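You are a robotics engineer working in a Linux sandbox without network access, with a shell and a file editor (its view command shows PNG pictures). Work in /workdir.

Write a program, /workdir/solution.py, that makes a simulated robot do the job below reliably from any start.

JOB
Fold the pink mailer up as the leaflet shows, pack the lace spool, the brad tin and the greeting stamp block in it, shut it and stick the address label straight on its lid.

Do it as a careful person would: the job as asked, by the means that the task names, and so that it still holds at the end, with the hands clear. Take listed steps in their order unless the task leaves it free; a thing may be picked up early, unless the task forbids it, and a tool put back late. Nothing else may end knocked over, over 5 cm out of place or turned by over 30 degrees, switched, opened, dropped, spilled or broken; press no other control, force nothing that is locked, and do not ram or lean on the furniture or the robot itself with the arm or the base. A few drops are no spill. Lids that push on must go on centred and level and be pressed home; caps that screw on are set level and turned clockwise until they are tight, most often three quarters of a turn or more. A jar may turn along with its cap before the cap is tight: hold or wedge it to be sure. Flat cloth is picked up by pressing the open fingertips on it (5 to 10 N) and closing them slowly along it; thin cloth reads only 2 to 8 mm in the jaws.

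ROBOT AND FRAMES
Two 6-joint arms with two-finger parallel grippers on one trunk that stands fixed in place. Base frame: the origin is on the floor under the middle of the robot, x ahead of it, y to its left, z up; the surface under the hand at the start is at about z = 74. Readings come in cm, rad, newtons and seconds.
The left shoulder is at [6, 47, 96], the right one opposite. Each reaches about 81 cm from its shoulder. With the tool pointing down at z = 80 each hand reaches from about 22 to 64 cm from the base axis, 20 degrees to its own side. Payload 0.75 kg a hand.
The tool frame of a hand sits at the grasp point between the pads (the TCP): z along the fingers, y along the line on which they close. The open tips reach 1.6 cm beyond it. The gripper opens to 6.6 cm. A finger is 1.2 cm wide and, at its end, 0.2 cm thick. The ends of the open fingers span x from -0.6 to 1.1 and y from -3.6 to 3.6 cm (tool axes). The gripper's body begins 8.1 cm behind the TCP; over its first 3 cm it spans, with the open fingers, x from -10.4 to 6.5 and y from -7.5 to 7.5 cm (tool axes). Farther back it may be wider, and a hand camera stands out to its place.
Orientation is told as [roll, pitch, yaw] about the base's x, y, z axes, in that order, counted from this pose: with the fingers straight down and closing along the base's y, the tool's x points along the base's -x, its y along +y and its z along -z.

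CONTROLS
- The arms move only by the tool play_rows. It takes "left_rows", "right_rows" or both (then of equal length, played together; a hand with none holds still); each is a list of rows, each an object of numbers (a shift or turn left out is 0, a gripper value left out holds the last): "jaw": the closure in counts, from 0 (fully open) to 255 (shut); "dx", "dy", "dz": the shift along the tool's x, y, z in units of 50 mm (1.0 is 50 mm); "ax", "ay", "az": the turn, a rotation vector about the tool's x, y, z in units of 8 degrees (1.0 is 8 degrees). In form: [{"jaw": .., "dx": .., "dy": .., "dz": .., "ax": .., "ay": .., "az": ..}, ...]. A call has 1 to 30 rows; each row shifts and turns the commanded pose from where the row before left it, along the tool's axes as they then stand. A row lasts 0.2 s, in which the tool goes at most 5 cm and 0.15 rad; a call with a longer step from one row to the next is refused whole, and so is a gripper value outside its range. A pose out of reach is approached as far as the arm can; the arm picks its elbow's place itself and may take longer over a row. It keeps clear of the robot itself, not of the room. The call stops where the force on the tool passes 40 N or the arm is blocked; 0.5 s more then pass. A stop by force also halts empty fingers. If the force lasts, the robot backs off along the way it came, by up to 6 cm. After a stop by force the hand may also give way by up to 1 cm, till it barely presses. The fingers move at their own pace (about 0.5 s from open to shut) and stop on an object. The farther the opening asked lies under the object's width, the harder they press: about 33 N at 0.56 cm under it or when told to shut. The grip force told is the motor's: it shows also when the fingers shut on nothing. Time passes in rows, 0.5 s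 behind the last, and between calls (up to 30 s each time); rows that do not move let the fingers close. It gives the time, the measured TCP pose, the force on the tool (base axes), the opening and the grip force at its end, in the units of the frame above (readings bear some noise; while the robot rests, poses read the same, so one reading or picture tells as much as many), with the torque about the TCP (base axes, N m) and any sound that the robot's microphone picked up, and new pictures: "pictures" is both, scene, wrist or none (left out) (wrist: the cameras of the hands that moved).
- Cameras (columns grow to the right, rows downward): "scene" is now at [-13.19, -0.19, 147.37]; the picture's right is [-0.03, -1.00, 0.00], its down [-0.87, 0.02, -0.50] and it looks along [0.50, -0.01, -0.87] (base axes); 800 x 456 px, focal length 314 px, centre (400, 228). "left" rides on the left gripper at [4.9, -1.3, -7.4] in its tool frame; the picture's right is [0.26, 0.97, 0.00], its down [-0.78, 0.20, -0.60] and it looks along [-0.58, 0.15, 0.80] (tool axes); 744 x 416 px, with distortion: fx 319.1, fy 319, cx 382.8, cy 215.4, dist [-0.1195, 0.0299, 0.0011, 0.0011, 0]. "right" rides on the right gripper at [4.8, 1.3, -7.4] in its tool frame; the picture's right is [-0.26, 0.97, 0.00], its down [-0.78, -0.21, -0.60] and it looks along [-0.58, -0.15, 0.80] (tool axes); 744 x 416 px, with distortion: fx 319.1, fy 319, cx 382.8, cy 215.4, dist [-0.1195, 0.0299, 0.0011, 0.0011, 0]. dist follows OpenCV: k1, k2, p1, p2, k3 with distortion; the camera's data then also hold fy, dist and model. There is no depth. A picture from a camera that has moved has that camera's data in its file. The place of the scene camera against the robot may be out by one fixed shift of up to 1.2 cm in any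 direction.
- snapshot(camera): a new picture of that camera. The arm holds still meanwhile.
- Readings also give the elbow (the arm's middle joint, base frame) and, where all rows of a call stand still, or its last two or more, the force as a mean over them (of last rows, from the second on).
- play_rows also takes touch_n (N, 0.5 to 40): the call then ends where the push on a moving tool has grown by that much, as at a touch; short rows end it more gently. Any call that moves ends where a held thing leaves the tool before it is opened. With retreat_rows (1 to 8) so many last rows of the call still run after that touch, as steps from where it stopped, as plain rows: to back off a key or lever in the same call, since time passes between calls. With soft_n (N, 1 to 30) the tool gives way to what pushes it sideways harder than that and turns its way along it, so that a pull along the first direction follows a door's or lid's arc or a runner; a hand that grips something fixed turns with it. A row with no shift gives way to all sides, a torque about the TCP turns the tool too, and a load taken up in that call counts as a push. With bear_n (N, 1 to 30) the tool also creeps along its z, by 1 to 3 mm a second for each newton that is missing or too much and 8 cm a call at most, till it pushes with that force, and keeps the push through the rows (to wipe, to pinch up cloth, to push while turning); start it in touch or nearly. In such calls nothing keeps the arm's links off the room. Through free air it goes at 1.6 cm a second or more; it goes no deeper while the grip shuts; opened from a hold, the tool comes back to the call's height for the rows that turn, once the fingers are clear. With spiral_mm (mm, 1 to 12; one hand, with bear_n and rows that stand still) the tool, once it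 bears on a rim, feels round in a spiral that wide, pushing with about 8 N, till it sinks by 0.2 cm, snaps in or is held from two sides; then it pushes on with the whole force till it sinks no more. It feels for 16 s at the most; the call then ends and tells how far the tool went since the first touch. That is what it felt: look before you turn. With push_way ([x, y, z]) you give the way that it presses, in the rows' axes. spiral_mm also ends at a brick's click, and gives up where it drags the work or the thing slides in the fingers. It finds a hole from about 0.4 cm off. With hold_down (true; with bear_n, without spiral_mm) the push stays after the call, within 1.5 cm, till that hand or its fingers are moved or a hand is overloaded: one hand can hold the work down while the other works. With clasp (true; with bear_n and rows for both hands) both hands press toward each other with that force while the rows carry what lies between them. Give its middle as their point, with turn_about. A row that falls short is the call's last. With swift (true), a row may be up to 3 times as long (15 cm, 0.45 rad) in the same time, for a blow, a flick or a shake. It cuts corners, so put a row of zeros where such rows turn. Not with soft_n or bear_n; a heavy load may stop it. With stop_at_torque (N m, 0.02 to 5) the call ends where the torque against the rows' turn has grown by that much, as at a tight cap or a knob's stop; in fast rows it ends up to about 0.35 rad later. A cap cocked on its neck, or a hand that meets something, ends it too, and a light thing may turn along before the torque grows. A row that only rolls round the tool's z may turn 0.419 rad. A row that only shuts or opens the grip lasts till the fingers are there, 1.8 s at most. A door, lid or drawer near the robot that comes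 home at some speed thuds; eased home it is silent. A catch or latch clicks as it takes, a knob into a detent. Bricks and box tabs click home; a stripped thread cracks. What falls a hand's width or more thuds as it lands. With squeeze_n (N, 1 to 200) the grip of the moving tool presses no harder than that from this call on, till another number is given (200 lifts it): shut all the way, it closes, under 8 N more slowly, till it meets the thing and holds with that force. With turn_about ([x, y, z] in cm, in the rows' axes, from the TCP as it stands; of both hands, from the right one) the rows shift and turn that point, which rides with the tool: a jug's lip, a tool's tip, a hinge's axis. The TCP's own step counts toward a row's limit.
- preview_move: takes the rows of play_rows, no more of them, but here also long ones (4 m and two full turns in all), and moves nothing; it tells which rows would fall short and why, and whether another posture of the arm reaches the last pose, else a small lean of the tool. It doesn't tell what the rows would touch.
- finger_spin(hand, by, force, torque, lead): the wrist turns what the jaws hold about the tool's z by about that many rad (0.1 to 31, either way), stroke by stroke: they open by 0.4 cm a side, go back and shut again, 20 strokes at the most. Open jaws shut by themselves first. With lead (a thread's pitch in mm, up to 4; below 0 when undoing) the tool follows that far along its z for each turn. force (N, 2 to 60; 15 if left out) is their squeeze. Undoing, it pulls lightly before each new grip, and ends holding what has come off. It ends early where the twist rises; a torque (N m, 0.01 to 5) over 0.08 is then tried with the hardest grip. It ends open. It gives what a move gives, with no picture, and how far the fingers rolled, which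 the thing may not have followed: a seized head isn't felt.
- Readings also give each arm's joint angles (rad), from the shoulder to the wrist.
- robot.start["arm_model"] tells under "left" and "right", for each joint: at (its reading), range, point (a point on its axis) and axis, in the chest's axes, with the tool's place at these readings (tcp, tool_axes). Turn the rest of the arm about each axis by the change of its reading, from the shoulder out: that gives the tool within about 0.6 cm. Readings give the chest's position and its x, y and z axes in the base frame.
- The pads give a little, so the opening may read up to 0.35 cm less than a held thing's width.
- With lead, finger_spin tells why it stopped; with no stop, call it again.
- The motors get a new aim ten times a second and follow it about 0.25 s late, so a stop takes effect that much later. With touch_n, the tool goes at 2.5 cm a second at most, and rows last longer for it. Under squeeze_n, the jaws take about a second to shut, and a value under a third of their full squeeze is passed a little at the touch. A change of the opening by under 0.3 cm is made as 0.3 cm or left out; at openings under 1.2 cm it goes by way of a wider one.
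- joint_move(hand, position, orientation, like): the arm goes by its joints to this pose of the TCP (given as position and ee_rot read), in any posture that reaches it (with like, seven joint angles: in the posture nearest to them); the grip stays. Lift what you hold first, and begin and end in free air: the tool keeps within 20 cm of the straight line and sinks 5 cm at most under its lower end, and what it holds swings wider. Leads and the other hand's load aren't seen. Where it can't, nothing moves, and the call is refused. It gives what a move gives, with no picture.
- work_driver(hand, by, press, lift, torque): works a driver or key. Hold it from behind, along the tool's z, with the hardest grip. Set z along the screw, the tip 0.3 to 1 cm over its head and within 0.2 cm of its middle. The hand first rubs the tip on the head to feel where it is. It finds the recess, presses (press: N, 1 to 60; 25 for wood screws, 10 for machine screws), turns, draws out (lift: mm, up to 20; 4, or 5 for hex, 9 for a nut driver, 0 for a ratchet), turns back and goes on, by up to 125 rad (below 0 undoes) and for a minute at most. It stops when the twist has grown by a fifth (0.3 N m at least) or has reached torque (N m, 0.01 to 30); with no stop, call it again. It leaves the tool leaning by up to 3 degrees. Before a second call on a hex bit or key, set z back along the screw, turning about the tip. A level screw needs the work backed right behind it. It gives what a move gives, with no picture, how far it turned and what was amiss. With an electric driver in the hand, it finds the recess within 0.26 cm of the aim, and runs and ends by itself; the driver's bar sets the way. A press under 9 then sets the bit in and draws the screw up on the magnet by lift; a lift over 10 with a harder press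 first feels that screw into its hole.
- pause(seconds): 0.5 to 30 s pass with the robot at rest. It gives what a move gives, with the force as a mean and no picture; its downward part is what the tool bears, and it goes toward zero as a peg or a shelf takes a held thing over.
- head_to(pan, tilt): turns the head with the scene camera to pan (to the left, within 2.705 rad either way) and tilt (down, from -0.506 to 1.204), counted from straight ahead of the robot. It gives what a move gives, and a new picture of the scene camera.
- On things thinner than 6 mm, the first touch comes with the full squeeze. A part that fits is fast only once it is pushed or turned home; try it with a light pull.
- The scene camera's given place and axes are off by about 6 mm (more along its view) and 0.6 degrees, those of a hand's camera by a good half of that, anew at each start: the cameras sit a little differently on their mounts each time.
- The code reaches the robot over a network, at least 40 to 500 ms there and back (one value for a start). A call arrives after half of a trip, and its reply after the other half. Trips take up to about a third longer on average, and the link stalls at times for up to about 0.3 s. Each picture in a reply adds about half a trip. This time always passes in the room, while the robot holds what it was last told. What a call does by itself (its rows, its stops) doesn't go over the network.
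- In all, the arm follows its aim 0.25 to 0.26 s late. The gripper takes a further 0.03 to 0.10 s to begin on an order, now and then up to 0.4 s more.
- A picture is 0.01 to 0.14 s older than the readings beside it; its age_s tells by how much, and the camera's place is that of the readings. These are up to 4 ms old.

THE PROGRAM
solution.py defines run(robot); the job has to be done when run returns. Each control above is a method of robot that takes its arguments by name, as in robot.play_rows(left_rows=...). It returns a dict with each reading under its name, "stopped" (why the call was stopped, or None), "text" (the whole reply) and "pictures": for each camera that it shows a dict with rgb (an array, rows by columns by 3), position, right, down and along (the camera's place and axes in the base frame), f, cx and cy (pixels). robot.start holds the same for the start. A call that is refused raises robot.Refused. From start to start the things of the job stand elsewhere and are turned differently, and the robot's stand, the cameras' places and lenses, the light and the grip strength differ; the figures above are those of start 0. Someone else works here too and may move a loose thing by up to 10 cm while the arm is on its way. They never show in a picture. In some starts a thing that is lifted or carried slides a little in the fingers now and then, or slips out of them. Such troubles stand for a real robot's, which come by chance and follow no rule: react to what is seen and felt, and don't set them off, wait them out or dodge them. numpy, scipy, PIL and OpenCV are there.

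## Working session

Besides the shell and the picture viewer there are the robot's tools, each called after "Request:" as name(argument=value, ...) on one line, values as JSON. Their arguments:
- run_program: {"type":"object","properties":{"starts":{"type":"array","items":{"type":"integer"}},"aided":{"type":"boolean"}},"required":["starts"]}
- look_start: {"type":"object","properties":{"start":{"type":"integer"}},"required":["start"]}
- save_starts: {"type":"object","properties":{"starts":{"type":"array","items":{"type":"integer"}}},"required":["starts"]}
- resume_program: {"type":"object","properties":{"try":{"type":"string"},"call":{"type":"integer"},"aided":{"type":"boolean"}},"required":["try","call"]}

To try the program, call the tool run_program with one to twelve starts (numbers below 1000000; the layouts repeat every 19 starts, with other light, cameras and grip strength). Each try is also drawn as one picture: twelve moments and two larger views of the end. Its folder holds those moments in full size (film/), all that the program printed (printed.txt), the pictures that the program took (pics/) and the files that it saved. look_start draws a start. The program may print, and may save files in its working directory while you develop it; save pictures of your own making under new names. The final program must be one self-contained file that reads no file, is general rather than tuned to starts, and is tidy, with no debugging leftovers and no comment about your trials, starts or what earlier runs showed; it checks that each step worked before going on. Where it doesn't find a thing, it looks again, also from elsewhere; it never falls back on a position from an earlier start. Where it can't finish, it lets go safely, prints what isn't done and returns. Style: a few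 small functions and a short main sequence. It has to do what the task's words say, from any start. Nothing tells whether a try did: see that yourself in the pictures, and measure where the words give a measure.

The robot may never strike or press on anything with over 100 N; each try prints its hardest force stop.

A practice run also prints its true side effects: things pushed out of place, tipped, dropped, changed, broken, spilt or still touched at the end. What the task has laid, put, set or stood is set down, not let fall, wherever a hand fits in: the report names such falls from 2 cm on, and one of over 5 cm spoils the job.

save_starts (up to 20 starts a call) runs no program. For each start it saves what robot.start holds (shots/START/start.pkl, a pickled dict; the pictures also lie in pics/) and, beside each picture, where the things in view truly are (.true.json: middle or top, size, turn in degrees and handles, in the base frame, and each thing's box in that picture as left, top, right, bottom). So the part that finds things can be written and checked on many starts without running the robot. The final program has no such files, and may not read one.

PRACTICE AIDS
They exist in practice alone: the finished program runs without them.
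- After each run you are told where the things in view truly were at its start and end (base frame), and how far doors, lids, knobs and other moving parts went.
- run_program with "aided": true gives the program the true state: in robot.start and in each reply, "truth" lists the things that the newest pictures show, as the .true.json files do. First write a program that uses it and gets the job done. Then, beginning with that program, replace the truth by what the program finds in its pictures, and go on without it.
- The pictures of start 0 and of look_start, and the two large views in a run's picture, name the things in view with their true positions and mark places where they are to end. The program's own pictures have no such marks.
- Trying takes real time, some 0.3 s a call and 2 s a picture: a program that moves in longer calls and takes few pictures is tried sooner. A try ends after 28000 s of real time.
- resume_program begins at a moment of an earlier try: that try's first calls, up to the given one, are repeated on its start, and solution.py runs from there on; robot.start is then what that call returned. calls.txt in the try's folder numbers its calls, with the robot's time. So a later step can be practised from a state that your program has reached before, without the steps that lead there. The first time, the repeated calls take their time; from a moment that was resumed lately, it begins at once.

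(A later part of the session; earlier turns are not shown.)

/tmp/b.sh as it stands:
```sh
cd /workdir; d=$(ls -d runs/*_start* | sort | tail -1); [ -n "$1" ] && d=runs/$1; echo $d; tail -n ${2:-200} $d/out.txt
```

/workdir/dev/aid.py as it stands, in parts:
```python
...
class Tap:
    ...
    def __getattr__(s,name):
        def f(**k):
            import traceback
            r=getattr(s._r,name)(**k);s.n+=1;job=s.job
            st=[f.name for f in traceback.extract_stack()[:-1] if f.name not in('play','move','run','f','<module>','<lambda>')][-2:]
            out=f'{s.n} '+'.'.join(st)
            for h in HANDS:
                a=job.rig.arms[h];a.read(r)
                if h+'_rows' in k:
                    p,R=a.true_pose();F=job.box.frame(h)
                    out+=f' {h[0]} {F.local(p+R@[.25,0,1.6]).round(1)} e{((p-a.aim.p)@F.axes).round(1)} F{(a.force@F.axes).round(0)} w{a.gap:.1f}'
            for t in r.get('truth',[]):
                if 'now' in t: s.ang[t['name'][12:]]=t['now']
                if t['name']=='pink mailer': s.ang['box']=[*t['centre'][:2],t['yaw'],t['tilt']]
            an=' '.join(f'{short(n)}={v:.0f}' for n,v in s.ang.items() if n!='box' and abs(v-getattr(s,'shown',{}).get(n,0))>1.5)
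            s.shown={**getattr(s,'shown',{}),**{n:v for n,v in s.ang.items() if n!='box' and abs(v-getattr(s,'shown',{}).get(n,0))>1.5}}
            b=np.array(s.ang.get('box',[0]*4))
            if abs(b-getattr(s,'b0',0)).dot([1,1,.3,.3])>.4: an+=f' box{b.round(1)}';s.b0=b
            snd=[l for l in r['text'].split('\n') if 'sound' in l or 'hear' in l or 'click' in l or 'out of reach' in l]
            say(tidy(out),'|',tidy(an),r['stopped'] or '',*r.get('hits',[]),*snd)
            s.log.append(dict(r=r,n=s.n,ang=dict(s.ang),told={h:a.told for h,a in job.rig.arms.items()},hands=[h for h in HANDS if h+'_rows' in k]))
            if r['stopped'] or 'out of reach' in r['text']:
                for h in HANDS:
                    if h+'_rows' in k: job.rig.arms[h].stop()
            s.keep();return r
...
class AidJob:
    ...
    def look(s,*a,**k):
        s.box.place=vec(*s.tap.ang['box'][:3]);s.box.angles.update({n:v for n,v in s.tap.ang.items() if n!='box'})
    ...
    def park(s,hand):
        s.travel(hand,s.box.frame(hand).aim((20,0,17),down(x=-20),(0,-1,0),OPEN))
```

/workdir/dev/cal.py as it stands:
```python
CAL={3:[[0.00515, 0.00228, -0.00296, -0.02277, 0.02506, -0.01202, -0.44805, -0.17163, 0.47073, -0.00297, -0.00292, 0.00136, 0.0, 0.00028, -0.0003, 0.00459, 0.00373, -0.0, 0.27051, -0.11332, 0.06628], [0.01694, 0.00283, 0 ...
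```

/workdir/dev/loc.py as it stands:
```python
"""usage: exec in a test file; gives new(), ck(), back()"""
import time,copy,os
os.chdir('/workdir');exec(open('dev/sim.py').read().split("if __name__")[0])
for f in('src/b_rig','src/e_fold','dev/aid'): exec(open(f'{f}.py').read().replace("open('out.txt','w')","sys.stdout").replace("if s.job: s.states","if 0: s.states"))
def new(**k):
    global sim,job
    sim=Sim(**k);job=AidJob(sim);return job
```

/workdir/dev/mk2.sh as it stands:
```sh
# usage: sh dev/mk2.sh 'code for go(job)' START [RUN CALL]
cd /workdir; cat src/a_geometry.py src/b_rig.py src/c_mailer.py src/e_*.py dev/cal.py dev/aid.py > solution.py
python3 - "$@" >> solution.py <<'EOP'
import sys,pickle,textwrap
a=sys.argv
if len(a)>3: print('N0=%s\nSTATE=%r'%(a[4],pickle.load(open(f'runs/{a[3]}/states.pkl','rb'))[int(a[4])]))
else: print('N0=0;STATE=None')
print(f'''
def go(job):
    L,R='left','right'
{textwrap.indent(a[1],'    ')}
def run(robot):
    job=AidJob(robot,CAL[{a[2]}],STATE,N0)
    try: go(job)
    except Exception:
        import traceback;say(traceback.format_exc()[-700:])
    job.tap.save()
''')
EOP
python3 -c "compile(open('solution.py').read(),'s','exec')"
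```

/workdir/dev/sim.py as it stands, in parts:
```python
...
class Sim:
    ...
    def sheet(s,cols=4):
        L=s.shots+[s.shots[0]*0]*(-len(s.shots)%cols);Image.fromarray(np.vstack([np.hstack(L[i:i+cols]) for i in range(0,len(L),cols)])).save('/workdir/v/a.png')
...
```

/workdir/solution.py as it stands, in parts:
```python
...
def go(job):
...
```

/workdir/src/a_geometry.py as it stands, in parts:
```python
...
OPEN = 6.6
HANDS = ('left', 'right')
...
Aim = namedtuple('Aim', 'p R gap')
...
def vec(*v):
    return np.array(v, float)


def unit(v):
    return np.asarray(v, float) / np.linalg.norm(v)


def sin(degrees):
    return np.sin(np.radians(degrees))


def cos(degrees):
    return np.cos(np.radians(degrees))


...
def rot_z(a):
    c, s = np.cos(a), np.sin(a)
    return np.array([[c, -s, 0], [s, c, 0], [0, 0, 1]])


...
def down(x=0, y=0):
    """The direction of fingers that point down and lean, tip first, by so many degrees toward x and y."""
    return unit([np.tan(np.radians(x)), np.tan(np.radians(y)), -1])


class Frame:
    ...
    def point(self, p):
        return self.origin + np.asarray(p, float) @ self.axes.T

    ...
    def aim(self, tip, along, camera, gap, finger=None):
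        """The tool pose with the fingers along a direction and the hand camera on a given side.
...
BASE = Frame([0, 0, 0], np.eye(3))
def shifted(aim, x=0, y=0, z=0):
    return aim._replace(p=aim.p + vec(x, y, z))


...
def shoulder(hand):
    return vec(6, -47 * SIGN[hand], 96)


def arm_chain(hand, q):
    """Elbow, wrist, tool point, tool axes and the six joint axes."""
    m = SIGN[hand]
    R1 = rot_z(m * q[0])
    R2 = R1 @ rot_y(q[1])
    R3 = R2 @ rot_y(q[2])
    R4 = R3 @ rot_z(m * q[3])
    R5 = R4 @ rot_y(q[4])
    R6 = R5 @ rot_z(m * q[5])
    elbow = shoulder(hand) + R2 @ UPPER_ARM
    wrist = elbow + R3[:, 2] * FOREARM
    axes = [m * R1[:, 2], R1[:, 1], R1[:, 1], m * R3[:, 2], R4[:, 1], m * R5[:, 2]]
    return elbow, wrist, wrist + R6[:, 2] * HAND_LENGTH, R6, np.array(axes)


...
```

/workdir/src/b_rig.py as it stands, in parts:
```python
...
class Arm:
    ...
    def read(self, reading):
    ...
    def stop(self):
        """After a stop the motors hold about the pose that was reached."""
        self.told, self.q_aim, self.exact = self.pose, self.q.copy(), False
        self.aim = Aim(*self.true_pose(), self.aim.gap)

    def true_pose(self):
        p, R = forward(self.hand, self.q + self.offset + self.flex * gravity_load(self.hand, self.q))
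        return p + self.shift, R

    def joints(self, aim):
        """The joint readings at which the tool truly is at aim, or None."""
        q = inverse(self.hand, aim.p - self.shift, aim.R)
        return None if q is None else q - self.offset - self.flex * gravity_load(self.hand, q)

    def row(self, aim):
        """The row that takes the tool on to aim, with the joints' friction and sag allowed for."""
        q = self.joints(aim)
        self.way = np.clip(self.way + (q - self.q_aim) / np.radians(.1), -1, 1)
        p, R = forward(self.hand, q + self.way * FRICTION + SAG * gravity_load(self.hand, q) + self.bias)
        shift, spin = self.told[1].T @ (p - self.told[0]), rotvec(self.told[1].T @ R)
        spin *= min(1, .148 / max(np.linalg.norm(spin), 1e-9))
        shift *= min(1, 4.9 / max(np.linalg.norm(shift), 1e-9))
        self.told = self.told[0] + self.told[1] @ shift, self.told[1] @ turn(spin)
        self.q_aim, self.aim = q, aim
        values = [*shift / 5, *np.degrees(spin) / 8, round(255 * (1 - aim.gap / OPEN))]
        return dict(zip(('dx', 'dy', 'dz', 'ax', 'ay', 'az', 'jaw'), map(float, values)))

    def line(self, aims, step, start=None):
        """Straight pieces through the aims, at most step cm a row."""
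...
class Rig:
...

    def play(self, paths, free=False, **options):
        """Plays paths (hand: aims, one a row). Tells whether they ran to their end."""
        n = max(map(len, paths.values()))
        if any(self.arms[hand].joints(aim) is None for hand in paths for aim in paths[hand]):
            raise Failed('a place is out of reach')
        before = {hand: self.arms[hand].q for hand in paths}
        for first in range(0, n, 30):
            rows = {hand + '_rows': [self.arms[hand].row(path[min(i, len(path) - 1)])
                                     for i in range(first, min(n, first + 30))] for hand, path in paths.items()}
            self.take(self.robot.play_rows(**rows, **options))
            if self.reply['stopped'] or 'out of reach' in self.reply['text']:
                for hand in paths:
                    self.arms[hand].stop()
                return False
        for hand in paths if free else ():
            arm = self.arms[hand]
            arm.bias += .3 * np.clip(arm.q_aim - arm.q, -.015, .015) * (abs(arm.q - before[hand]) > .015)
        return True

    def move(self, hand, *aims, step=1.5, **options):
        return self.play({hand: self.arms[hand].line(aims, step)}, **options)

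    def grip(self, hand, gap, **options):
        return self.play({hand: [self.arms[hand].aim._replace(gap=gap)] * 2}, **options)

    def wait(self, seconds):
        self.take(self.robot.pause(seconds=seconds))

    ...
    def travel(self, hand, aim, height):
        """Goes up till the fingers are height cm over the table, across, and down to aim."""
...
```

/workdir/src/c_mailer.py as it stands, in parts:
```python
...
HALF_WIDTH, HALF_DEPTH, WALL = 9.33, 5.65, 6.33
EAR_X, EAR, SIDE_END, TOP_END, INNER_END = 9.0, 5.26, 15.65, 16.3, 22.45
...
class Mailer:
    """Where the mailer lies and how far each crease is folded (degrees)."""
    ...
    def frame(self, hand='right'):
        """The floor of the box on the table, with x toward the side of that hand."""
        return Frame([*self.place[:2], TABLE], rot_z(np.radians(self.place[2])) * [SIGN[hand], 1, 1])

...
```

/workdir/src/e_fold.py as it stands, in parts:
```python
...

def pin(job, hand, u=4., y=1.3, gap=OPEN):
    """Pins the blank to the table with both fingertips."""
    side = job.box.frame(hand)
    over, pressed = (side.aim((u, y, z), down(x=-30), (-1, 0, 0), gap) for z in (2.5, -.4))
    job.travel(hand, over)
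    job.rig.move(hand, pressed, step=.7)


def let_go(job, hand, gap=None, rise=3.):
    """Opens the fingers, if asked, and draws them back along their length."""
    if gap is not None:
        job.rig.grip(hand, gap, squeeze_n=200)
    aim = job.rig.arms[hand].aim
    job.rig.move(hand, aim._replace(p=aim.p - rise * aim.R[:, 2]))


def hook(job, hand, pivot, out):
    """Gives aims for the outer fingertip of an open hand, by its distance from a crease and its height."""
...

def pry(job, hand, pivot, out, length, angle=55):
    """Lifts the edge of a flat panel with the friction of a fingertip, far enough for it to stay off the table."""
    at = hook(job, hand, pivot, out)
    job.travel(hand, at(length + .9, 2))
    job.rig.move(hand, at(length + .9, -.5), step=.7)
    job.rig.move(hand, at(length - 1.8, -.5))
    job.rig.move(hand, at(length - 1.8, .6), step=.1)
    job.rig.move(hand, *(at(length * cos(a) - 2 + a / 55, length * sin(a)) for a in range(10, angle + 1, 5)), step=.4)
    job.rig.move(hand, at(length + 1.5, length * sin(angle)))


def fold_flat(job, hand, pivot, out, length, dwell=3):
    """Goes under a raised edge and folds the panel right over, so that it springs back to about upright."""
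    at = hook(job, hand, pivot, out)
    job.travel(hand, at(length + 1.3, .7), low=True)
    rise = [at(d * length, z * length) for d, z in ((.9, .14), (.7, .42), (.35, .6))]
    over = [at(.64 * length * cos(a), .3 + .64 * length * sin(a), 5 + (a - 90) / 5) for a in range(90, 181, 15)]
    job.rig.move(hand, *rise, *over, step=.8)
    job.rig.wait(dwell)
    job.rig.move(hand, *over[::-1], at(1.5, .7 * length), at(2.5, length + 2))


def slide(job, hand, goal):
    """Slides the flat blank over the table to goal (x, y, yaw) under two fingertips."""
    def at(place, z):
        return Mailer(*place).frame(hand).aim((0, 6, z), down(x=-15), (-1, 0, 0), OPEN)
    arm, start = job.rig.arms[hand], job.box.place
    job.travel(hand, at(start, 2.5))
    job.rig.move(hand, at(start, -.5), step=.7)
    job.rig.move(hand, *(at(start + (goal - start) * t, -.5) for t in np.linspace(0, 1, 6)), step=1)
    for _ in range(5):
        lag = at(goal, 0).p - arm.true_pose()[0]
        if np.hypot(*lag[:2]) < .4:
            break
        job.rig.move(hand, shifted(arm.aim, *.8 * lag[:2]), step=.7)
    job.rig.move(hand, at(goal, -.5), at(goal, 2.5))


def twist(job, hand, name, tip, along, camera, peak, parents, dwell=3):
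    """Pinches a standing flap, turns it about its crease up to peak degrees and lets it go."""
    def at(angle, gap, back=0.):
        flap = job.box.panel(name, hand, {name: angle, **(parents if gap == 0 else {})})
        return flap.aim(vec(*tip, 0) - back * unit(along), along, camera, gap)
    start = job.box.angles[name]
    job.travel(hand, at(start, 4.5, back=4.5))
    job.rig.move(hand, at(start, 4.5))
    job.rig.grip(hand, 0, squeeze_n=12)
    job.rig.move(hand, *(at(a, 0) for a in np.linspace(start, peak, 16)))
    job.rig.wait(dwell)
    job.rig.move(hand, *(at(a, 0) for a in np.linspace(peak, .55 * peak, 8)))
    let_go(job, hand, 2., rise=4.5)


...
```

```bash
sh /tmp/b.sh | grep -E '##|Err|Fail'
```

```text
## slow 1 finger [2.8 3.4 0. ] box [ 2.2  3.  -1. ] z 74.18 e [-0.2  0.4  0.7]
## slow -1 finger [-2.6 -2.8  0.1] box [-2.2 -2.2  1. ] z 74.24 e [0.5 0.3 0.7]
## fast 1 finger [2.7 3.5 0. ] box [ 2.4  3.2 -1. ] z 74.21 e [-0.2  0.4  0.7]
## fast -1 finger [-2.5 -3.1  0.1] box [-1.7 -2.   1. ] z 74.29 e [0.3 0.1 0.8]
## deep 1 finger [ 2.5  3.1 -0. ] box [2.3 3.  0. ] z 74.16 e [-0.2  0.5  1.3]
## deep -1 finger [-2.3 -3.   0. ] box [-2.  -2.4  0. ] z 74.24 e [0.8 0.4 1.4]
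## light 1 finger [2.9 3.1 0. ] box [1.8 2.  0. ] z 74.22 e [-0.2  0.   0.3]
## light -1 finger [-2.7 -2.7  0. ] box [-0.8 -0.7  0. ] z 74.23 e [0.2 0.2 0.3]
## upright 1 finger [2.9 3.1 0. ] box [1.6 1.8 0. ] z 74.09 e [-0.2  0.1  0.6]
## upright -1 finger [-2.6 -2.3  0. ] box [-1.2 -1.1  1. ] z 74.13 e [0.4 0.3 0.6]
## shut 1 finger [3.1 3.2 0. ] box [1.7 1.3 3. ] z 74.18 e [0.3 0.1 0.7]
## shut -1 finger [-2.5 -2.7  0. ] box [-1.4 -1.4  0. ] z 74.2 e [0.4 0.3 0.7]
## one 1 finger [3. 3. 0.] box [1.6 1.3 1. ] z 75.29 e [-0.   0.1  0.7]
## one -1 finger [-2.7 -2.7  0.1] box [-1.6 -1.3  0. ] z 75.32 e [0.3 0.2 0.7]
## lean35 1 finger [2.6 2.9 0. ] box [1.3 1.2 1. ] z 74.39 e [-0.   0.3  0.9]
## lean35 -1 finger [-2.9 -3.   0. ] box [-2.1 -2.2  0. ] z 74.41 e [0.3 0.4 0.9]
```

```bash
cd /workdir; python3 - <<'E'
s=open('src/e_fold.py').read()
a=s.index('def slide(');b=s.index('def twist(')
s=s[:a]+s[a:b].replace("-.5","-1.2").replace("step=1)","step=1.5)")+s[b:]
open('src/e_fold.py','w').write(s)
E
sh dev/mk2.sh "for i in range(4):
    slide(job,R,vec(37,-5,-90));job.look()
    if abs(job.box.place-(37,-5,-90)).dot([1,1,.25])<1.5: break
if job.box.place[0]<35: return
pin(job,L,6,4.5);job.look();pry(job,R,(-2.5,-HALF_DEPTH),(0,-1),WALL);job.look();fold_flat(job,R,(3,-HALF_DEPTH),(0,-1),WALL);job.rig.wait(3);job.look()
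job.park(R);let_go(job,L);job.look();pin(job,L);job.look()
pry(job,R,(EAR_X,8),(1,0),EAR);job.look();fold_flat(job,R,(EAR_X,8),(1,0),EAR);job.rig.wait(3)" 0
```

```text
(no output)
```

Request:
run_program(starts=[0], aided=true)

```text
start 0: the program ran to its end; ended at 137 s after 55 calls; force stops 1, the hardest at 49 N; side effects: none; picture: runs/024_start0/film.png
truly, at the start (base frame, cm): pink mailer middle [31.5, -7.0, 74.1], turned -54.0 degrees; lace spool middle [28.0, 34.5, 75.3], turned 88.0 degrees; pink mailer inside top [31.9, -6.8, 74.3], turned -54.0 degrees; brad tin middle [27.6, 25.1, 75.3], turned -92.0 degrees; greeting stamp block middle [32.8, 29.6, 75.3], turned -92.0 degrees; address label middle [39.6, 29.4, 82.0], turned -92.0 degrees; pink mailer back wall middle [38.6, -1.8, 74.1], turned to -0.0 degrees (shut 90.0, open 0.0); pink mailer left back ear middle [31.7, 7.4, 74.1], turned to 0.0 degrees (shut 90.0, open 0.0); pink mailer lid middle [45.6, 3.3, 74.1], turned to -0.0 degrees (shut 90.0, open 0.0); pink mailer left outer wall middle [24.1, 3.0, 74.1], turned to -0.0 degrees (shut 90.0, open 0.0); pink mailer right back ear middle [45.3, -11.1, 74.1], turned to 0.0 degrees (shut 90.0, open 0.0); pink mailer front wall middle [24.5, -12.2, 74.1], turned to 0.0 degrees (shut 90.0, open 0.0); pink mailer left lid wing middle [39.4, 11.8, 74.1], turned to 0.0 degrees (shut 90.0, open 0.0); pink mailer right outer wall middle [39.0, -17.1, 74.1], turned to -0.0 degrees (shut 90.0, open 0.0); pink mailer left wall top middle [22.1, 5.8, 74.1], turned to 0.0 degrees (shut 90.0, open 0.0); pink mailer right lid wing middle [51.9, -5.1, 74.1], turned to 0.0 degrees (shut 90.0, open 0.0)
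truly, at the end (base frame, cm): pink mailer middle [36.8, -4.5, 74.2], turned -62.0 degrees; lace spool middle [28.0, 34.5, 75.3], turned 88.0 degrees; brad tin middle [27.6, 25.1, 75.3], turned -92.0 degrees; greeting stamp block middle [32.8, 29.6, 75.3], turned -92.0 degrees; address label middle [39.6, 29.4, 82.0], turned -92.0 degrees; pink mailer back wall middle [44.6, -0.4, 74.2], turned to -0.0 degrees (shut 90.0, open 0.0); pink mailer right back ear middle [49.8, -10.7, 74.2], turned to 0.0 degrees (shut 90.0, open 0.0); pink mailer left outer wall middle [30.9, 6.5, 74.2], turned to 0.0 degrees (shut 90.0, open 0.0); pink mailer front wall middle [29.0, -8.6, 74.2], turned to -0.0 degrees (shut 90.0, open 0.0); pink mailer left back ear middle [39.1, 9.7, 74.2], turned to 0.0 degrees (shut 90.0, open 0.0); pink mailer right lid wing middle [57.1, -5.7, 74.2], turned to 0.0 degrees (shut 90.0, open 0.0); pink mailer right outer wall middle [42.6, -15.6, 74.2], turned to 0.0 degrees (shut 90.0, open 0.0); pink mailer left wall top middle [29.3, 9.6, 74.2], turned to 0.0 degrees (shut 90.0, open 0.0); pink mailer left front ear middle [23.7, 1.6, 74.2], turned to 0.0 degrees (shut 90.0, open 0.0); pink mailer right wall top middle [44.2, -18.7, 74.2], turned to 0.0 degrees (shut 90.0, open 0.0); pink mailer lid middle [52.2, 3.6, 74.2], turned to 0.0 degrees (shut 90.0, open 0.0)
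truly, parts that move: pink mailer back wall turns from 90 (shut) to 0 (open) degrees: -0 at the start, -0 to -0 on the way, -0 at the end; pink mailer left back ear turns from 90 (shut) to 0 (open) degrees: 0 at the start, 0 to 0 on the way, 0 at the end; pink mailer lid turns from 90 (shut) to 0 (open) degrees: -0 at the start, -0 to -0 on the way, 0 at the end; pink mailer left outer wall turns from 90 (shut) to 0 (open) degrees: -0 at the start, -0 to 0.1 on the way, 0 at the end; pink mailer right back ear turns from 90 (shut) to 0 (open) degrees: 0 at the start, 0 to 0 on the way, 0 at the end; pink mailer front wall turns from 90 (shut) to 0 (open) degrees: 0 at the start, 0 to 0 on the way, -0 at the end; pink mailer left lid wing turns from 90 (shut) to 0 (open) degrees: 0 at the start, 0 to 0 on the way, 0 at the end; pink mailer right outer wall turns from 90 (shut) to 0 (open) degrees: -0 at the start, -0 to -0 on the way, 0 at the end
```

```bash
sh /tmp/b.sh
```

```text
runs/024_start0
1 tr r [-1.7 5.5 24.5] e[0.1 0 0.2] F[-2 5 0] w6.6 |  box[31.5 -7 -54 0] 
2 travel.restate |  
3 tr r [0 5.8 2.5] e[0 -0.1 0] F[0 1 2] w6.6 |  
4 go.slide r [-0.1 6.5 0.5] e[-0.1 0.4 1.7] F[5 -13 25] w6.6 |  box[31.9 -6.5 -54 0] 
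5 go.slide r [2.6 10.7 0.5] e[-2.5 0.2 1.6] F[-2 -8 19] w6.6 |  box[35.6 -4.1 -62 0] 
6 go.slide r [5.1 10.8 0.5] e[-2 0.4 1.7] F[-4 4 7] w6.6 |  box[37 -5.6 -62 0] 
7 go.slide r [5.1 10.3 2.4] e[0 -0.1 -0.1] F[-1 4 -3] w6.6 |  
8 tr r [0 6 2.6] e[0 0 0.1] F[-1 1 2] w6.6 |  
9 go.slide r [-0.2 6.4 0.5] e[-0.2 0.4 1.6] F[4 -10 20] w6.6 |  box[37.6 -5.1 -62 0] 
10 go.slide r [1.5 6.2 0.5] e[-0.6 0.7 1.7] F[-3 8 6] w6.6 |  
11 go.slide r [1.9 5.7 0.5] e[-0.7 0.8 1.7] F[-3 8 7] w6.6 |  box[37.4 -5.6 -62 0] 
12 go.slide r [2.2 5.1 2.3] e[0 -0.3 -0.2] F[-1 2 -2] w6.6 |  
13 tr r [0 5.9 2.5] e[0 -0.1 0] F[0 1 2] w6.6 |  
14 go.slide r [-0.3 6.5 0.4] e[-0.2 0.4 1.6] F[5 -11 20] w6.6 |  box[37.7 -5.1 -63 0] 
15 go.slide r [1.5 6.2 0.5] e[-0.5 0.8 1.7] F[-4 8 5] w6.6 |  
16 go.slide r [1.8 5.7 0.5] e[-0.6 0.9 1.7] F[-4 8 6] w6.6 |  box[37.5 -5.5 -63 0] 
17 go.slide r [2 5.2 2.2] e[-0.1 -0.2 -0.3] F[-1 4 -3] w6.6 |  
18 tr r [0 5.9 2.5] e[0 -0.1 0] F[0 1 1] w6.6 |  
19 go.slide r [-0.3 6.6 0.4] e[-0.3 0.6 1.6] F[4 -11 20] w6.6 |  box[37.9 -4.9 -63 0] 
20 go.slide r [1.5 6.2 0.5] e[-0.5 0.9 1.7] F[-3 8 7] w6.6 |  
21 go.slide r [1.8 5.5 0.5] e[-0.5 0.9 1.7] F[-2 6 7] w6.6 |  box[37.5 -5.4 -63 0] 
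22 go.slide r [2.1 5 2.1] e[0 -0.2 -0.4] F[-1 1 -3] w6.6 |  
23 tr l [36.9 14.2 32.7] e[0 0 0] F[-1 0 -2] w6.6 |  
24 travel.restate |  
25 tr l [6.2 4.5 2.3] e[0.2 0 -0.2] F[0 0 2] w6.6 |  
26 go.pin l [5.4 4.5 0.6] e[-0.6 0 1] F[7 0 10] w6.6 |  box[37.8 -6 -63 0] 
27 tr r [-2.4 -8.2 9] e[0 0.1 0.1] F[-4 5 -2] w6.6 |  
28 tr r [-2.5 -9.6 2.1] e[0 0 -0.2] F[0 1 2] w6.6 |  
29 go.pry r [-2.5 -9.6 0.4] e[0 0 0.6] F[5 -7 21] w6.6 |  
30 go.pry r [-2.9 -9.2 0.3] e[-0.4 -2.3 0.5] F[3 -5 13] w6.6 |  stopped in row 2 (right hand): the force on the tool passed its limit at 49 N (the readings are from after the stop); the commanded pose is now the measured one
31 go.pry r [-2.7 -6.6 1.5] e[-0.2 0.2 0.6] F[2 -3 1] w6.6 |  
32 go.pry r [-2.6 -5 6.6] e[0 0 1.2] F[3 -3 0] w6.6 |  
33 go.pry r [-2.6 -10 6.5] e[-0.1 0.1 1.1] F[-4 5 -2] w6.6 |  
34 fold_flat.travel r [3 -9.9 1.7] e[0 0 0.7] F[-2 1 2] w6.6 |  
35 go.fold_flat r [3.1 1.6 2.5] e[0.1 0.2 0.9] F[0 1 3] w6.6 |  
36 fold_flat.wait |  
37 go.fold_flat r [3.1 -4.9 9.6] e[0.1 -0.1 1] F[-2 5 -2] w6.6 |  
38 go.wait |  
39 tr r [3.1 -4.9 10.1] e[0.1 -0.1 1.1] F[0 0 -3] w6.6 |  
40 travel.restate |  
41 tr r [20.1 0.2 18.2] e[0.1 0.1 1.3] F[0 -5 -1] w6.6 |  
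42 go.let_go l [7.9 4.6 3.5] e[-0.3 0.2 1.2] F[-4 1 -5] w6.6 |  
43 tr l [3.7 1.3 3.6] e[-0.3 0 1.1] F[0 0 2] w6.6 |  
44 go.pin l [3.4 1.3 0.8] e[-0.5 0 1.2] F[5 -1 2] w6.6 |  
45 tr r [11.7 7.9 2] e[-0.2 -0.1 -0.3] F[0 1 1] w6.6 |  
46 go.pry r [11.7 8 0.3] e[-0.1 0 0.5] F[1 -4 11] w6.6 |  
47 go.pry r [11.4 8.4 0.3] e[2.2 0.4 0.5] F[5 -9 8] w6.6 |  
48 go.pry r [9 8.2 1] e[-0.2 0.2 0.1] F[-1 5 -2] w6.6 |  box[36.8 -4.5 -62 0] 
49 go.pry r [7.9 8 4.5] e[0.1 0 -0.1] F[0 1 -3] w6.6 |  
50 go.pry r [12.7 7.9 4.4] e[0.3 -0.1 -0.2] F[-2 11 -2] w6.6 |  
51 fold_flat.travel r [12.3 8.1 1] e[0.1 0.1 0] F[0 -7 3] w6.6 |  
52 go.fold_flat r [2.8 8.1 1.6] e[0.2 0.1 0] F[-1 -1 4] w6.6 |  
53 fold_flat.wait |  
54 go.fold_flat r [8.3 8.1 7.7] e[0.1 0.1 0.1] F[-1 4 -3] w6.6 |  
55 go.wait |  
```

```bash
cd /workdir; python3 - <<'E'
s=open('src/b_rig.py').read()
s=s.replace('''    def row(self, aim):
        """The row that takes the tool on to aim, with the joints' friction and sag allowed for."""
        q = self.joints(aim)
        self.way = np.clip(self.way + (q - self.q_aim) / np.radians(.1), -1, 1)
''','''    def row(self, aim, slack):
        """The row that takes the tool on to aim, with the joints' sag and (unless slack) friction allowed for."""
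        q = self.joints(aim)
        if not slack:
            self.way = np.clip(self.way + (q - self.q_aim) / np.radians(.1), -1, 1)
''')
s=s.replace("def play(self, paths, free=False, **options):","def play(self, paths, free=False, slack=False, **options):")
s=s.replace("row(path[min(i, len(path) - 1)])","row(path[min(i, len(path) - 1)], slack)")
s=s.replace('''                for hand in paths:
                    self.arms[hand].stop()
''','''                for hand in HANDS if self.reply['stopped'] else paths:
                    self.arms[hand].stop()
''')
s=s.replace("* (abs(arm.q - before[hand]) > .015)","* (abs(arm.q - before[hand]) > .015) * arm.exact")
s=s.replace('''    def grip(self''','''    def both(self, aims, step=1.5, **options):
        """Moves both hands in step through their lists of aims."""
        paths = {hand: self.arms[hand].line(aims[hand], step) for hand in HANDS}
        n = max(map(len, paths.values()))
        return self.play({hand: [path[i * len(path) // n] for i in range(n)] for hand, path in paths.items()}, **options)

    def grip(self''')
open('src/b_rig.py','w').write(s)
s=open('src/a_geometry.py').read()
s=s.replace('''def arm_chain(''','''def swung(hand, aim, toward, distance):
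    """The aim moved by the waist alone, the softest joint, to the side on which a direction lies."""
    reach = aim.p - shoulder(hand)
    spin = rot_z(np.sign(np.cross(reach, toward)[2]) * distance / np.hypot(*reach[:2]))
    return Aim(shoulder(hand) + spin @ reach, spin @ aim.R, aim.gap)


def arm_chain(''')
open('src/a_geometry.py','w').write(s)
s=open('dev/aid.py').read()
s=s.replace("if h+'_rows' in k: job.rig.arms[h].stop()","if h+'_rows' in k or r['stopped']: job.rig.arms[h].stop()").replace("r['stopped'] or '',","(r['stopped'] or '')[:80],")
open('dev/aid.py','w').write(s)
s=open('src/e_fold.py').read()
a=s.index('def pry(');b=s.index('def fold_flat(')
s=s[:a]+'''def pry(job, hand, pivot, out, length, angle=55):
    """Lifts the edge of a flat panel with the friction of a fingertip, far enough for it to stay off the table."""
    at, inward = hook(job, hand, pivot, out), job.box.frame(hand).axes @ -vec(*out, 0)
    job.travel(hand, at(length + .9, 2))
    job.rig.move(hand, at(length + .9, -.7), step=.7)
    job.rig.move(hand, at(length + .9, .4), swung(hand, at(length + .9, .4), inward, 3.6), step=.5, slack=True)
    arc = [swung(hand, at(length * cos(a), length * sin(a)), inward, 2.4 - a / 45) for a in range(5, angle + 1, 5)]
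    job.rig.move(hand, *arc, step=.4)
    job.rig.move(hand, at(length + 1.5, length * sin(angle)))


'''+s[b:]
a=s.index('def slide(');b=s.index('def twist(')
s=s[:a]+'''def slide(job, goal):
    """Slides the flat blank over the table to goal (x, y, yaw) under the fingertips of both hands."""
    def at(hand, place, z):
        return Mailer(*place).frame(hand).aim((11, 9, z), down(x=-20, y=10), (-1, 0, 0), 0)
    start = job.box.place
    for hand in HANDS:
        job.travel(hand, at(hand, start, 2.5))
    job.rig.both({hand: [at(hand, start, -1)] for hand in HANDS}, step=.7)
    job.rig.both({hand: [at(hand, start + (goal - start) * t, -1) for t in np.linspace(.2, 1, 5)] for hand in HANDS})
    for _ in range(3):
        lag = {hand: (at(hand, goal, 0).p - arm.true_pose()[0])[:2] for hand, arm in job.rig.arms.items()}
        if max(np.hypot(*v) for v in lag.values()) < .6:
            break
        job.rig.both({hand: [shifted(arm.aim, *lag[hand])] for hand, arm in job.rig.arms.items()}, step=.7)
    job.rig.both({hand: [at(hand, goal, -1), at(hand, goal, 2.5)] for hand in HANDS})


'''+s[b:]
s=s.replace("for z in (2.5, -.4))","for z in (2.5, -1))")
open('src/e_fold.py','w').write(s)
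E
sh dev/mk2.sh "for i in range(3):
    slide(job,vec(37,-5,-90));job.look()
    if abs(job.box.place-(37,-5,-90)).dot([1,1,.25])<2.5: break
else: return
job.park(R)
pin(job,L,6,4.5);job.look();pry(job,R,(-2.5,-HALF_DEPTH),(0,-1),WALL);job.look();fold_flat(job,R,(3,-HALF_DEPTH),(0,-1),WALL);job.rig.wait(3);job.look()
job.park(R);let_go(job,L);job.look();pin(job,L);job.look()
pry(job,R,(EAR_X,8),(1,0),EAR);job.look();fold_flat(job,R,(EAR_X,8),(1,0),EAR);job.rig.wait(3)" 0
```

```text
(no output)
```

Request:
run_program(starts=[0], aided=true)

```text
start 0: the program ran to its end; ended at 20 s after 8 calls; force stops 0; side effects: swap box right back ear is still touched; swap box left back ear is still touched; picture: runs/025_start0/film.png
truly, at the start (base frame, cm): pink mailer middle [31.5, -7.0, 74.1], turned -54.0 degrees; lace spool middle [28.0, 34.5, 75.3], turned 88.0 degrees; pink mailer inside top [31.9, -6.8, 74.3], turned -54.0 degrees; brad tin middle [27.6, 25.1, 75.3], turned -92.0 degrees; greeting stamp block middle [32.8, 29.6, 75.3], turned -92.0 degrees; address label middle [39.6, 29.4, 82.0], turned -92.0 degrees; pink mailer back wall middle [38.6, -1.8, 74.1], turned to -0.0 degrees (shut 90.0, open 0.0); pink mailer left back ear middle [31.7, 7.4, 74.1], turned to 0.0 degrees (shut 90.0, open 0.0); pink mailer lid middle [45.6, 3.3, 74.1], turned to -0.0 degrees (shut 90.0, open 0.0); pink mailer left outer wall middle [24.1, 3.0, 74.1], turned to -0.0 degrees (shut 90.0, open 0.0); pink mailer right back ear middle [45.3, -11.1, 74.1], turned to 0.0 degrees (shut 90.0, open 0.0); pink mailer front wall middle [24.5, -12.2, 74.1], turned to 0.0 degrees (shut 90.0, open 0.0); pink mailer left lid wing middle [39.4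, 11.8, 74.1], turned to 0.0 degrees (shut 90.0, open 0.0); pink mailer right outer wall middle [39.0, -17.1, 74.1], turned to -0.0 degrees (shut 90.0, open 0.0); pink mailer left wall top middle [22.1, 5.8, 74.1], turned to 0.0 degrees (shut 90.0, open 0.0); pink mailer right lid wing middle [51.9, -5.1, 74.1], turned to 0.0 degrees (shut 90.0, open 0.0)
truly, at the end (base frame, cm): pink mailer middle [32.4, -7.5, 74.2], turned -51.0 degrees; lace spool middle [28.0, 34.5, 75.3], turned 88.0 degrees; pink mailer inside top [32.7, -7.2, 74.3], turned -51.0 degrees; brad tin middle [27.6, 25.1, 75.3], turned -92.0 degrees; greeting stamp block middle [32.8, 29.6, 75.3], turned -92.0 degrees; address label middle [39.6, 29.4, 82.0], turned -92.0 degrees; pink mailer left back ear middle [32.0, 6.9, 74.1], turned to -0.0 degrees (shut 90.0, open 0.0); pink mailer right back ear middle [46.3, -11.1, 74.1], turned to -0.0 degrees (shut 90.0, open 0.0); pink mailer right outer wall middle [40.1, -17.2, 74.2], turned to 0.0 degrees (shut 90.0, open 0.0); pink mailer left outer wall middle [24.6, 2.3, 74.2], turned to 0.0 degrees (shut 90.0, open 0.0); pink mailer left lid wing middle [39.5, 11.7, 74.2], turned to 0.0 degrees (shut 90.0, open 0.0); pink mailer right lid wing middle [52.6, -4.8, 74.2], turned to 0.0 degrees (shut 90.0, open 0.0); pink mailer right wall top middle [42.3, -20.0, 74.2], turned to -0.0 degrees (shut 90.0, open 0.0); pink mailer left wall top middle [22.4, 5.0, 74.2], turned to -0.0 degrees (shut 90.0, open 0.0); pink mailer right inner wall middle [44.5, -22.6, 74.2], turned to -0.0 degrees (shut 90.0, open 0.0); pink mailer back wall middle [39.3, -2.0, 74.1], turned to 0.0 degrees (shut 90.0, open 0.0)
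truly, parts that move: pink mailer back wall turns from 90 (shut) to 0 (open) degrees: -0 at the start, -0 to -0 on the way, 0 at the end; pink mailer left back ear turns from 90 (shut) to 0 (open) degrees: 0 at the start, 0 to 0 on the way, -0 at the end; pink mailer lid turns from 90 (shut) to 0 (open) degrees: -0 at the start, -0 to -0 on the way, -0 at the end; pink mailer left outer wall turns from 90 (shut) to 0 (open) degrees: -0 at the start, -0 to -0 on the way, 0 at the end; pink mailer right back ear turns from 90 (shut) to 0 (open) degrees: 0 at the start, 0 to 0 on the way, -0 at the end; pink mailer front wall turns from 90 (shut) to 0 (open) degrees: 0 at the start, 0 to 0 on the way, 0 at the end; pink mailer left lid wing turns from 90 (shut) to 0 (open) degrees: 0 at the start, 0 to 0 on the way, 0 at the end; pink mailer right outer wall turns from 90 (shut) to 0 (open) degrees: -0 at the start, -0 to -0 on the way, 0 at the end
```

```bash
sh /tmp/b.sh
```

```text
runs/025_start0
1 tr l [31.9 25.5 32.7] e[0 0 0] F[-1 1 -2] w6.6 |  box[31.5 -7 -54 0] 
2 travel.restate |  
3 tr l [13 14.4 13.2] e[0.2 0 -0.2] F[0 0 2] w0.0 |  
4 tr l [11.3 9.1 2.2] e[0.3 0.1 -0.3] F[-1 0 1] w0.0 |  
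5 tr r [-1.8 5.7 24.5] e[0 0.1 0.2] F[-1 4 -1] w6.6 |  
6 travel.restate |  
7 tr r [11.1 8.9 2.5] e[0.1 -0.1 0] F[1 2 1] w0.0 |  
8 slide.both l [10.4 9 0.5] e[-0.6 0 1.5] F[16 2 26] w0.0 r [11.4 9.7 0.4] e[0.4 0.7 1.4] F[1 -8 18] w0.0 |  box[32.3 -7.4 -52 0] 
^^^^^^^^^^^^^^^^^^^
  File "solution.py", line 431, in slide
    job.rig.both({hand: [at(hand, start + (goal - start) * t, -1) for t in np.linspace(.2, 1, 5)] for hand in HANDS})
    ~~~~~~~~~~~~^^^^^^^^^^^^^^^^^^^^^^^^^^^^^^^^^^^^^^^^^^^^^^^^^^^^^^^^^^^^^^^^^^^^^^^^^^^^^^^^^^^^^^^^^^^^^^^^^^^^^
  File "solution.py", line 280, in both
    return self.play({hand: [path[i * len(path) // n] for i in range(n)] for hand, path in paths.items()}, **options)
           ~~~~~~~~~^^^^^^^^^^^^^^^^^^^^^^^^^^^^^^^^^^^^^^^^^^^^^^^^^^^^^^^^^^^^^^^^^^^^^^^^^^^^^^^^^^^^^^^^^^^^^^^^^
  File "solution.py", line 258, in play
    raise Failed('a place is out of reach')
<run_path>.Failed: a place is out of reach
```

```bash
cd /workdir; python3 - <<'E'
s=open('src/e_fold.py').read()
s=s.replace("""        return Mailer(*place).frame(hand).aim((11, 9, z), down(x=-20, y=10), (-1, 0, 0), 0)
""","""        return easy_aim(hand, Mailer(*place).frame(hand).point((11, 9, z)), 20)
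""")
s=s.replace('''def pin(job, hand, u=4., y=1.3, gap=OPEN):
    """Pins the blank to the table with both fingertips."""
    side = job.box.frame(hand)
    over, pressed = (side.aim((u, y, z), down(x=-30), (-1, 0, 0), gap) for z in (2.5, -1))
''','''def pin(job, hand, u=4., y=1.3):
    """Pins the blank to the table with the fingertips."""
    over, pressed = (easy_aim(hand, job.box.frame(hand).point((u, y, z)), 25) for z in (2.5, -.8))
''')
open('src/e_fold.py','w').write(s)
s=open('src/a_geometry.py').read()
s=s.replace('''def swung(''','''def easy_aim(hand, tip, lean, gap=0):
    """Fingertips at a place, with the hand in the plane of the arm and leaning back toward the shoulder."""
    away = unit((tip - shoulder(hand)) * [1, 1, 0])
    return BASE.aim(tip, sin(lean) * away - vec(0, 0, cos(lean)), -away, gap)


def swung(''')
open('src/a_geometry.py','w').write(s)
E
cat > /tmp/x.txt <<'E'
for i in range(3):
    slide(job,vec(37,-5,-90));job.look()
    if abs(job.box.place-(37,-5,-90)).dot([1,1,.25])<2.5: break
else: return
job.park(R)
pin(job,L,5,3);job.look();pry(job,R,(-2.5,-HALF_DEPTH),(0,-1),WALL);job.look();fold_flat(job,R,(3,-HALF_DEPTH),(0,-1),WALL);job.rig.wait(3);job.look()
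job.park(R);let_go(job,L);job.look();pin(job,L);job.look()
pry(job,R,(EAR_X,8),(1,0),EAR);job.look();fold_flat(job,R,(EAR_X,8),(1,0),EAR);job.rig.wait(3)
E
cat > dev/off.py <<'E'
"""python3 dev/off.py 'new args' file : runs go(job) offline"""
import sys,textwrap,glob
exec(open('/workdir/dev/loc.py').read())
eval('new(%s)'%sys.argv[1])
exec("def go(job):\n    L,R='left','right'\n"+textwrap.indent(open(sys.argv[2]).read(),'    '))
try: go(job)
finally:
    if sim.shots: sim.sheet()
E
sed -i "s#for f in('src/b_rig','src/e_fold','dev/aid'): exec(open(f'{f}.py')#import glob\nfor f in['src/b_rig.py',*sorted(glob.glob('src/e_*.py')),'dev/aid.py']: exec(open(f)#" dev/loc.py
python3 dev/off.py "err=.1,place=(31.5,-7,-54)" /tmp/x.txt | grep -v -E "^[0-9]+ (tr |travel.restate).*\| *$" | cut -c1-170
```

```text
1 tr l [27.6 21.7 26.4] e[0 0.1 0] F[0 0 0] w6.6 |  box[31.5 -7 -54 0] 
7 slide.both l [10.7 8.9 0.4] e[-0.3 -0.1 1.4] F[12 0 21] w-0.3 r [11.2 9.7 0.4] e[0.2 0.6 1.4] F[2 -6 13] w-0.3 |  box[32.3 -7.3 -51.6 0.1] 
8 slide.both l [1.3 17.5 0.4] e[-0.7 -1.9 1.4] F[8 -3 13] w-0.3 r [17.8 7.7 0.5] e[2 1.2 1.4] F[2 -1 9] w-0.3 |  box[37.7 -8 -79.8 0] 
9 slide.both l [1.5 19.1 0.5] e[-1.1 -2.1 1.5] F[-1 -3 6] w-0.3 r [16 6.7 0.5] e[2.2 1.4 1.4] F[4 1 9] w-0.3 |  box[37.2 -5.8 -87.7 0] 
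10 slide.both l [2.1 19.1 2.5] e[0.1 -0.3 0] F[0 0 0] w-0.3 r [16 6.3 2.2] e[0.2 -0.1 -0.3] F[0 0 0] w-0.3 |  
13 go.pin l [4.4 3.4 0.5] e[-0.6 0.4 1.3] F[3 -2 6] w-0.3 |  box[37.6 -6.4 -87.8 0] 
14 tr r [0.2 -3.7 8.5] e[2.8 5.9 6.2] F[5 -2 2] w6.6 |  box[39.9 -5 -89.1 0] force left wrist/right blockTraceback (most recent call last):
  File "/workdir/dev/off.py", line 6, in <module>
    try: go(job)
         ~~^^^^^
  File "<string>", line 8, in go
  File "<string>", line 33, in pry
  File "<string>", line 61, in travel
  File "<string>", line 144, in travel
Failed: the right arm was stopped on its way
```

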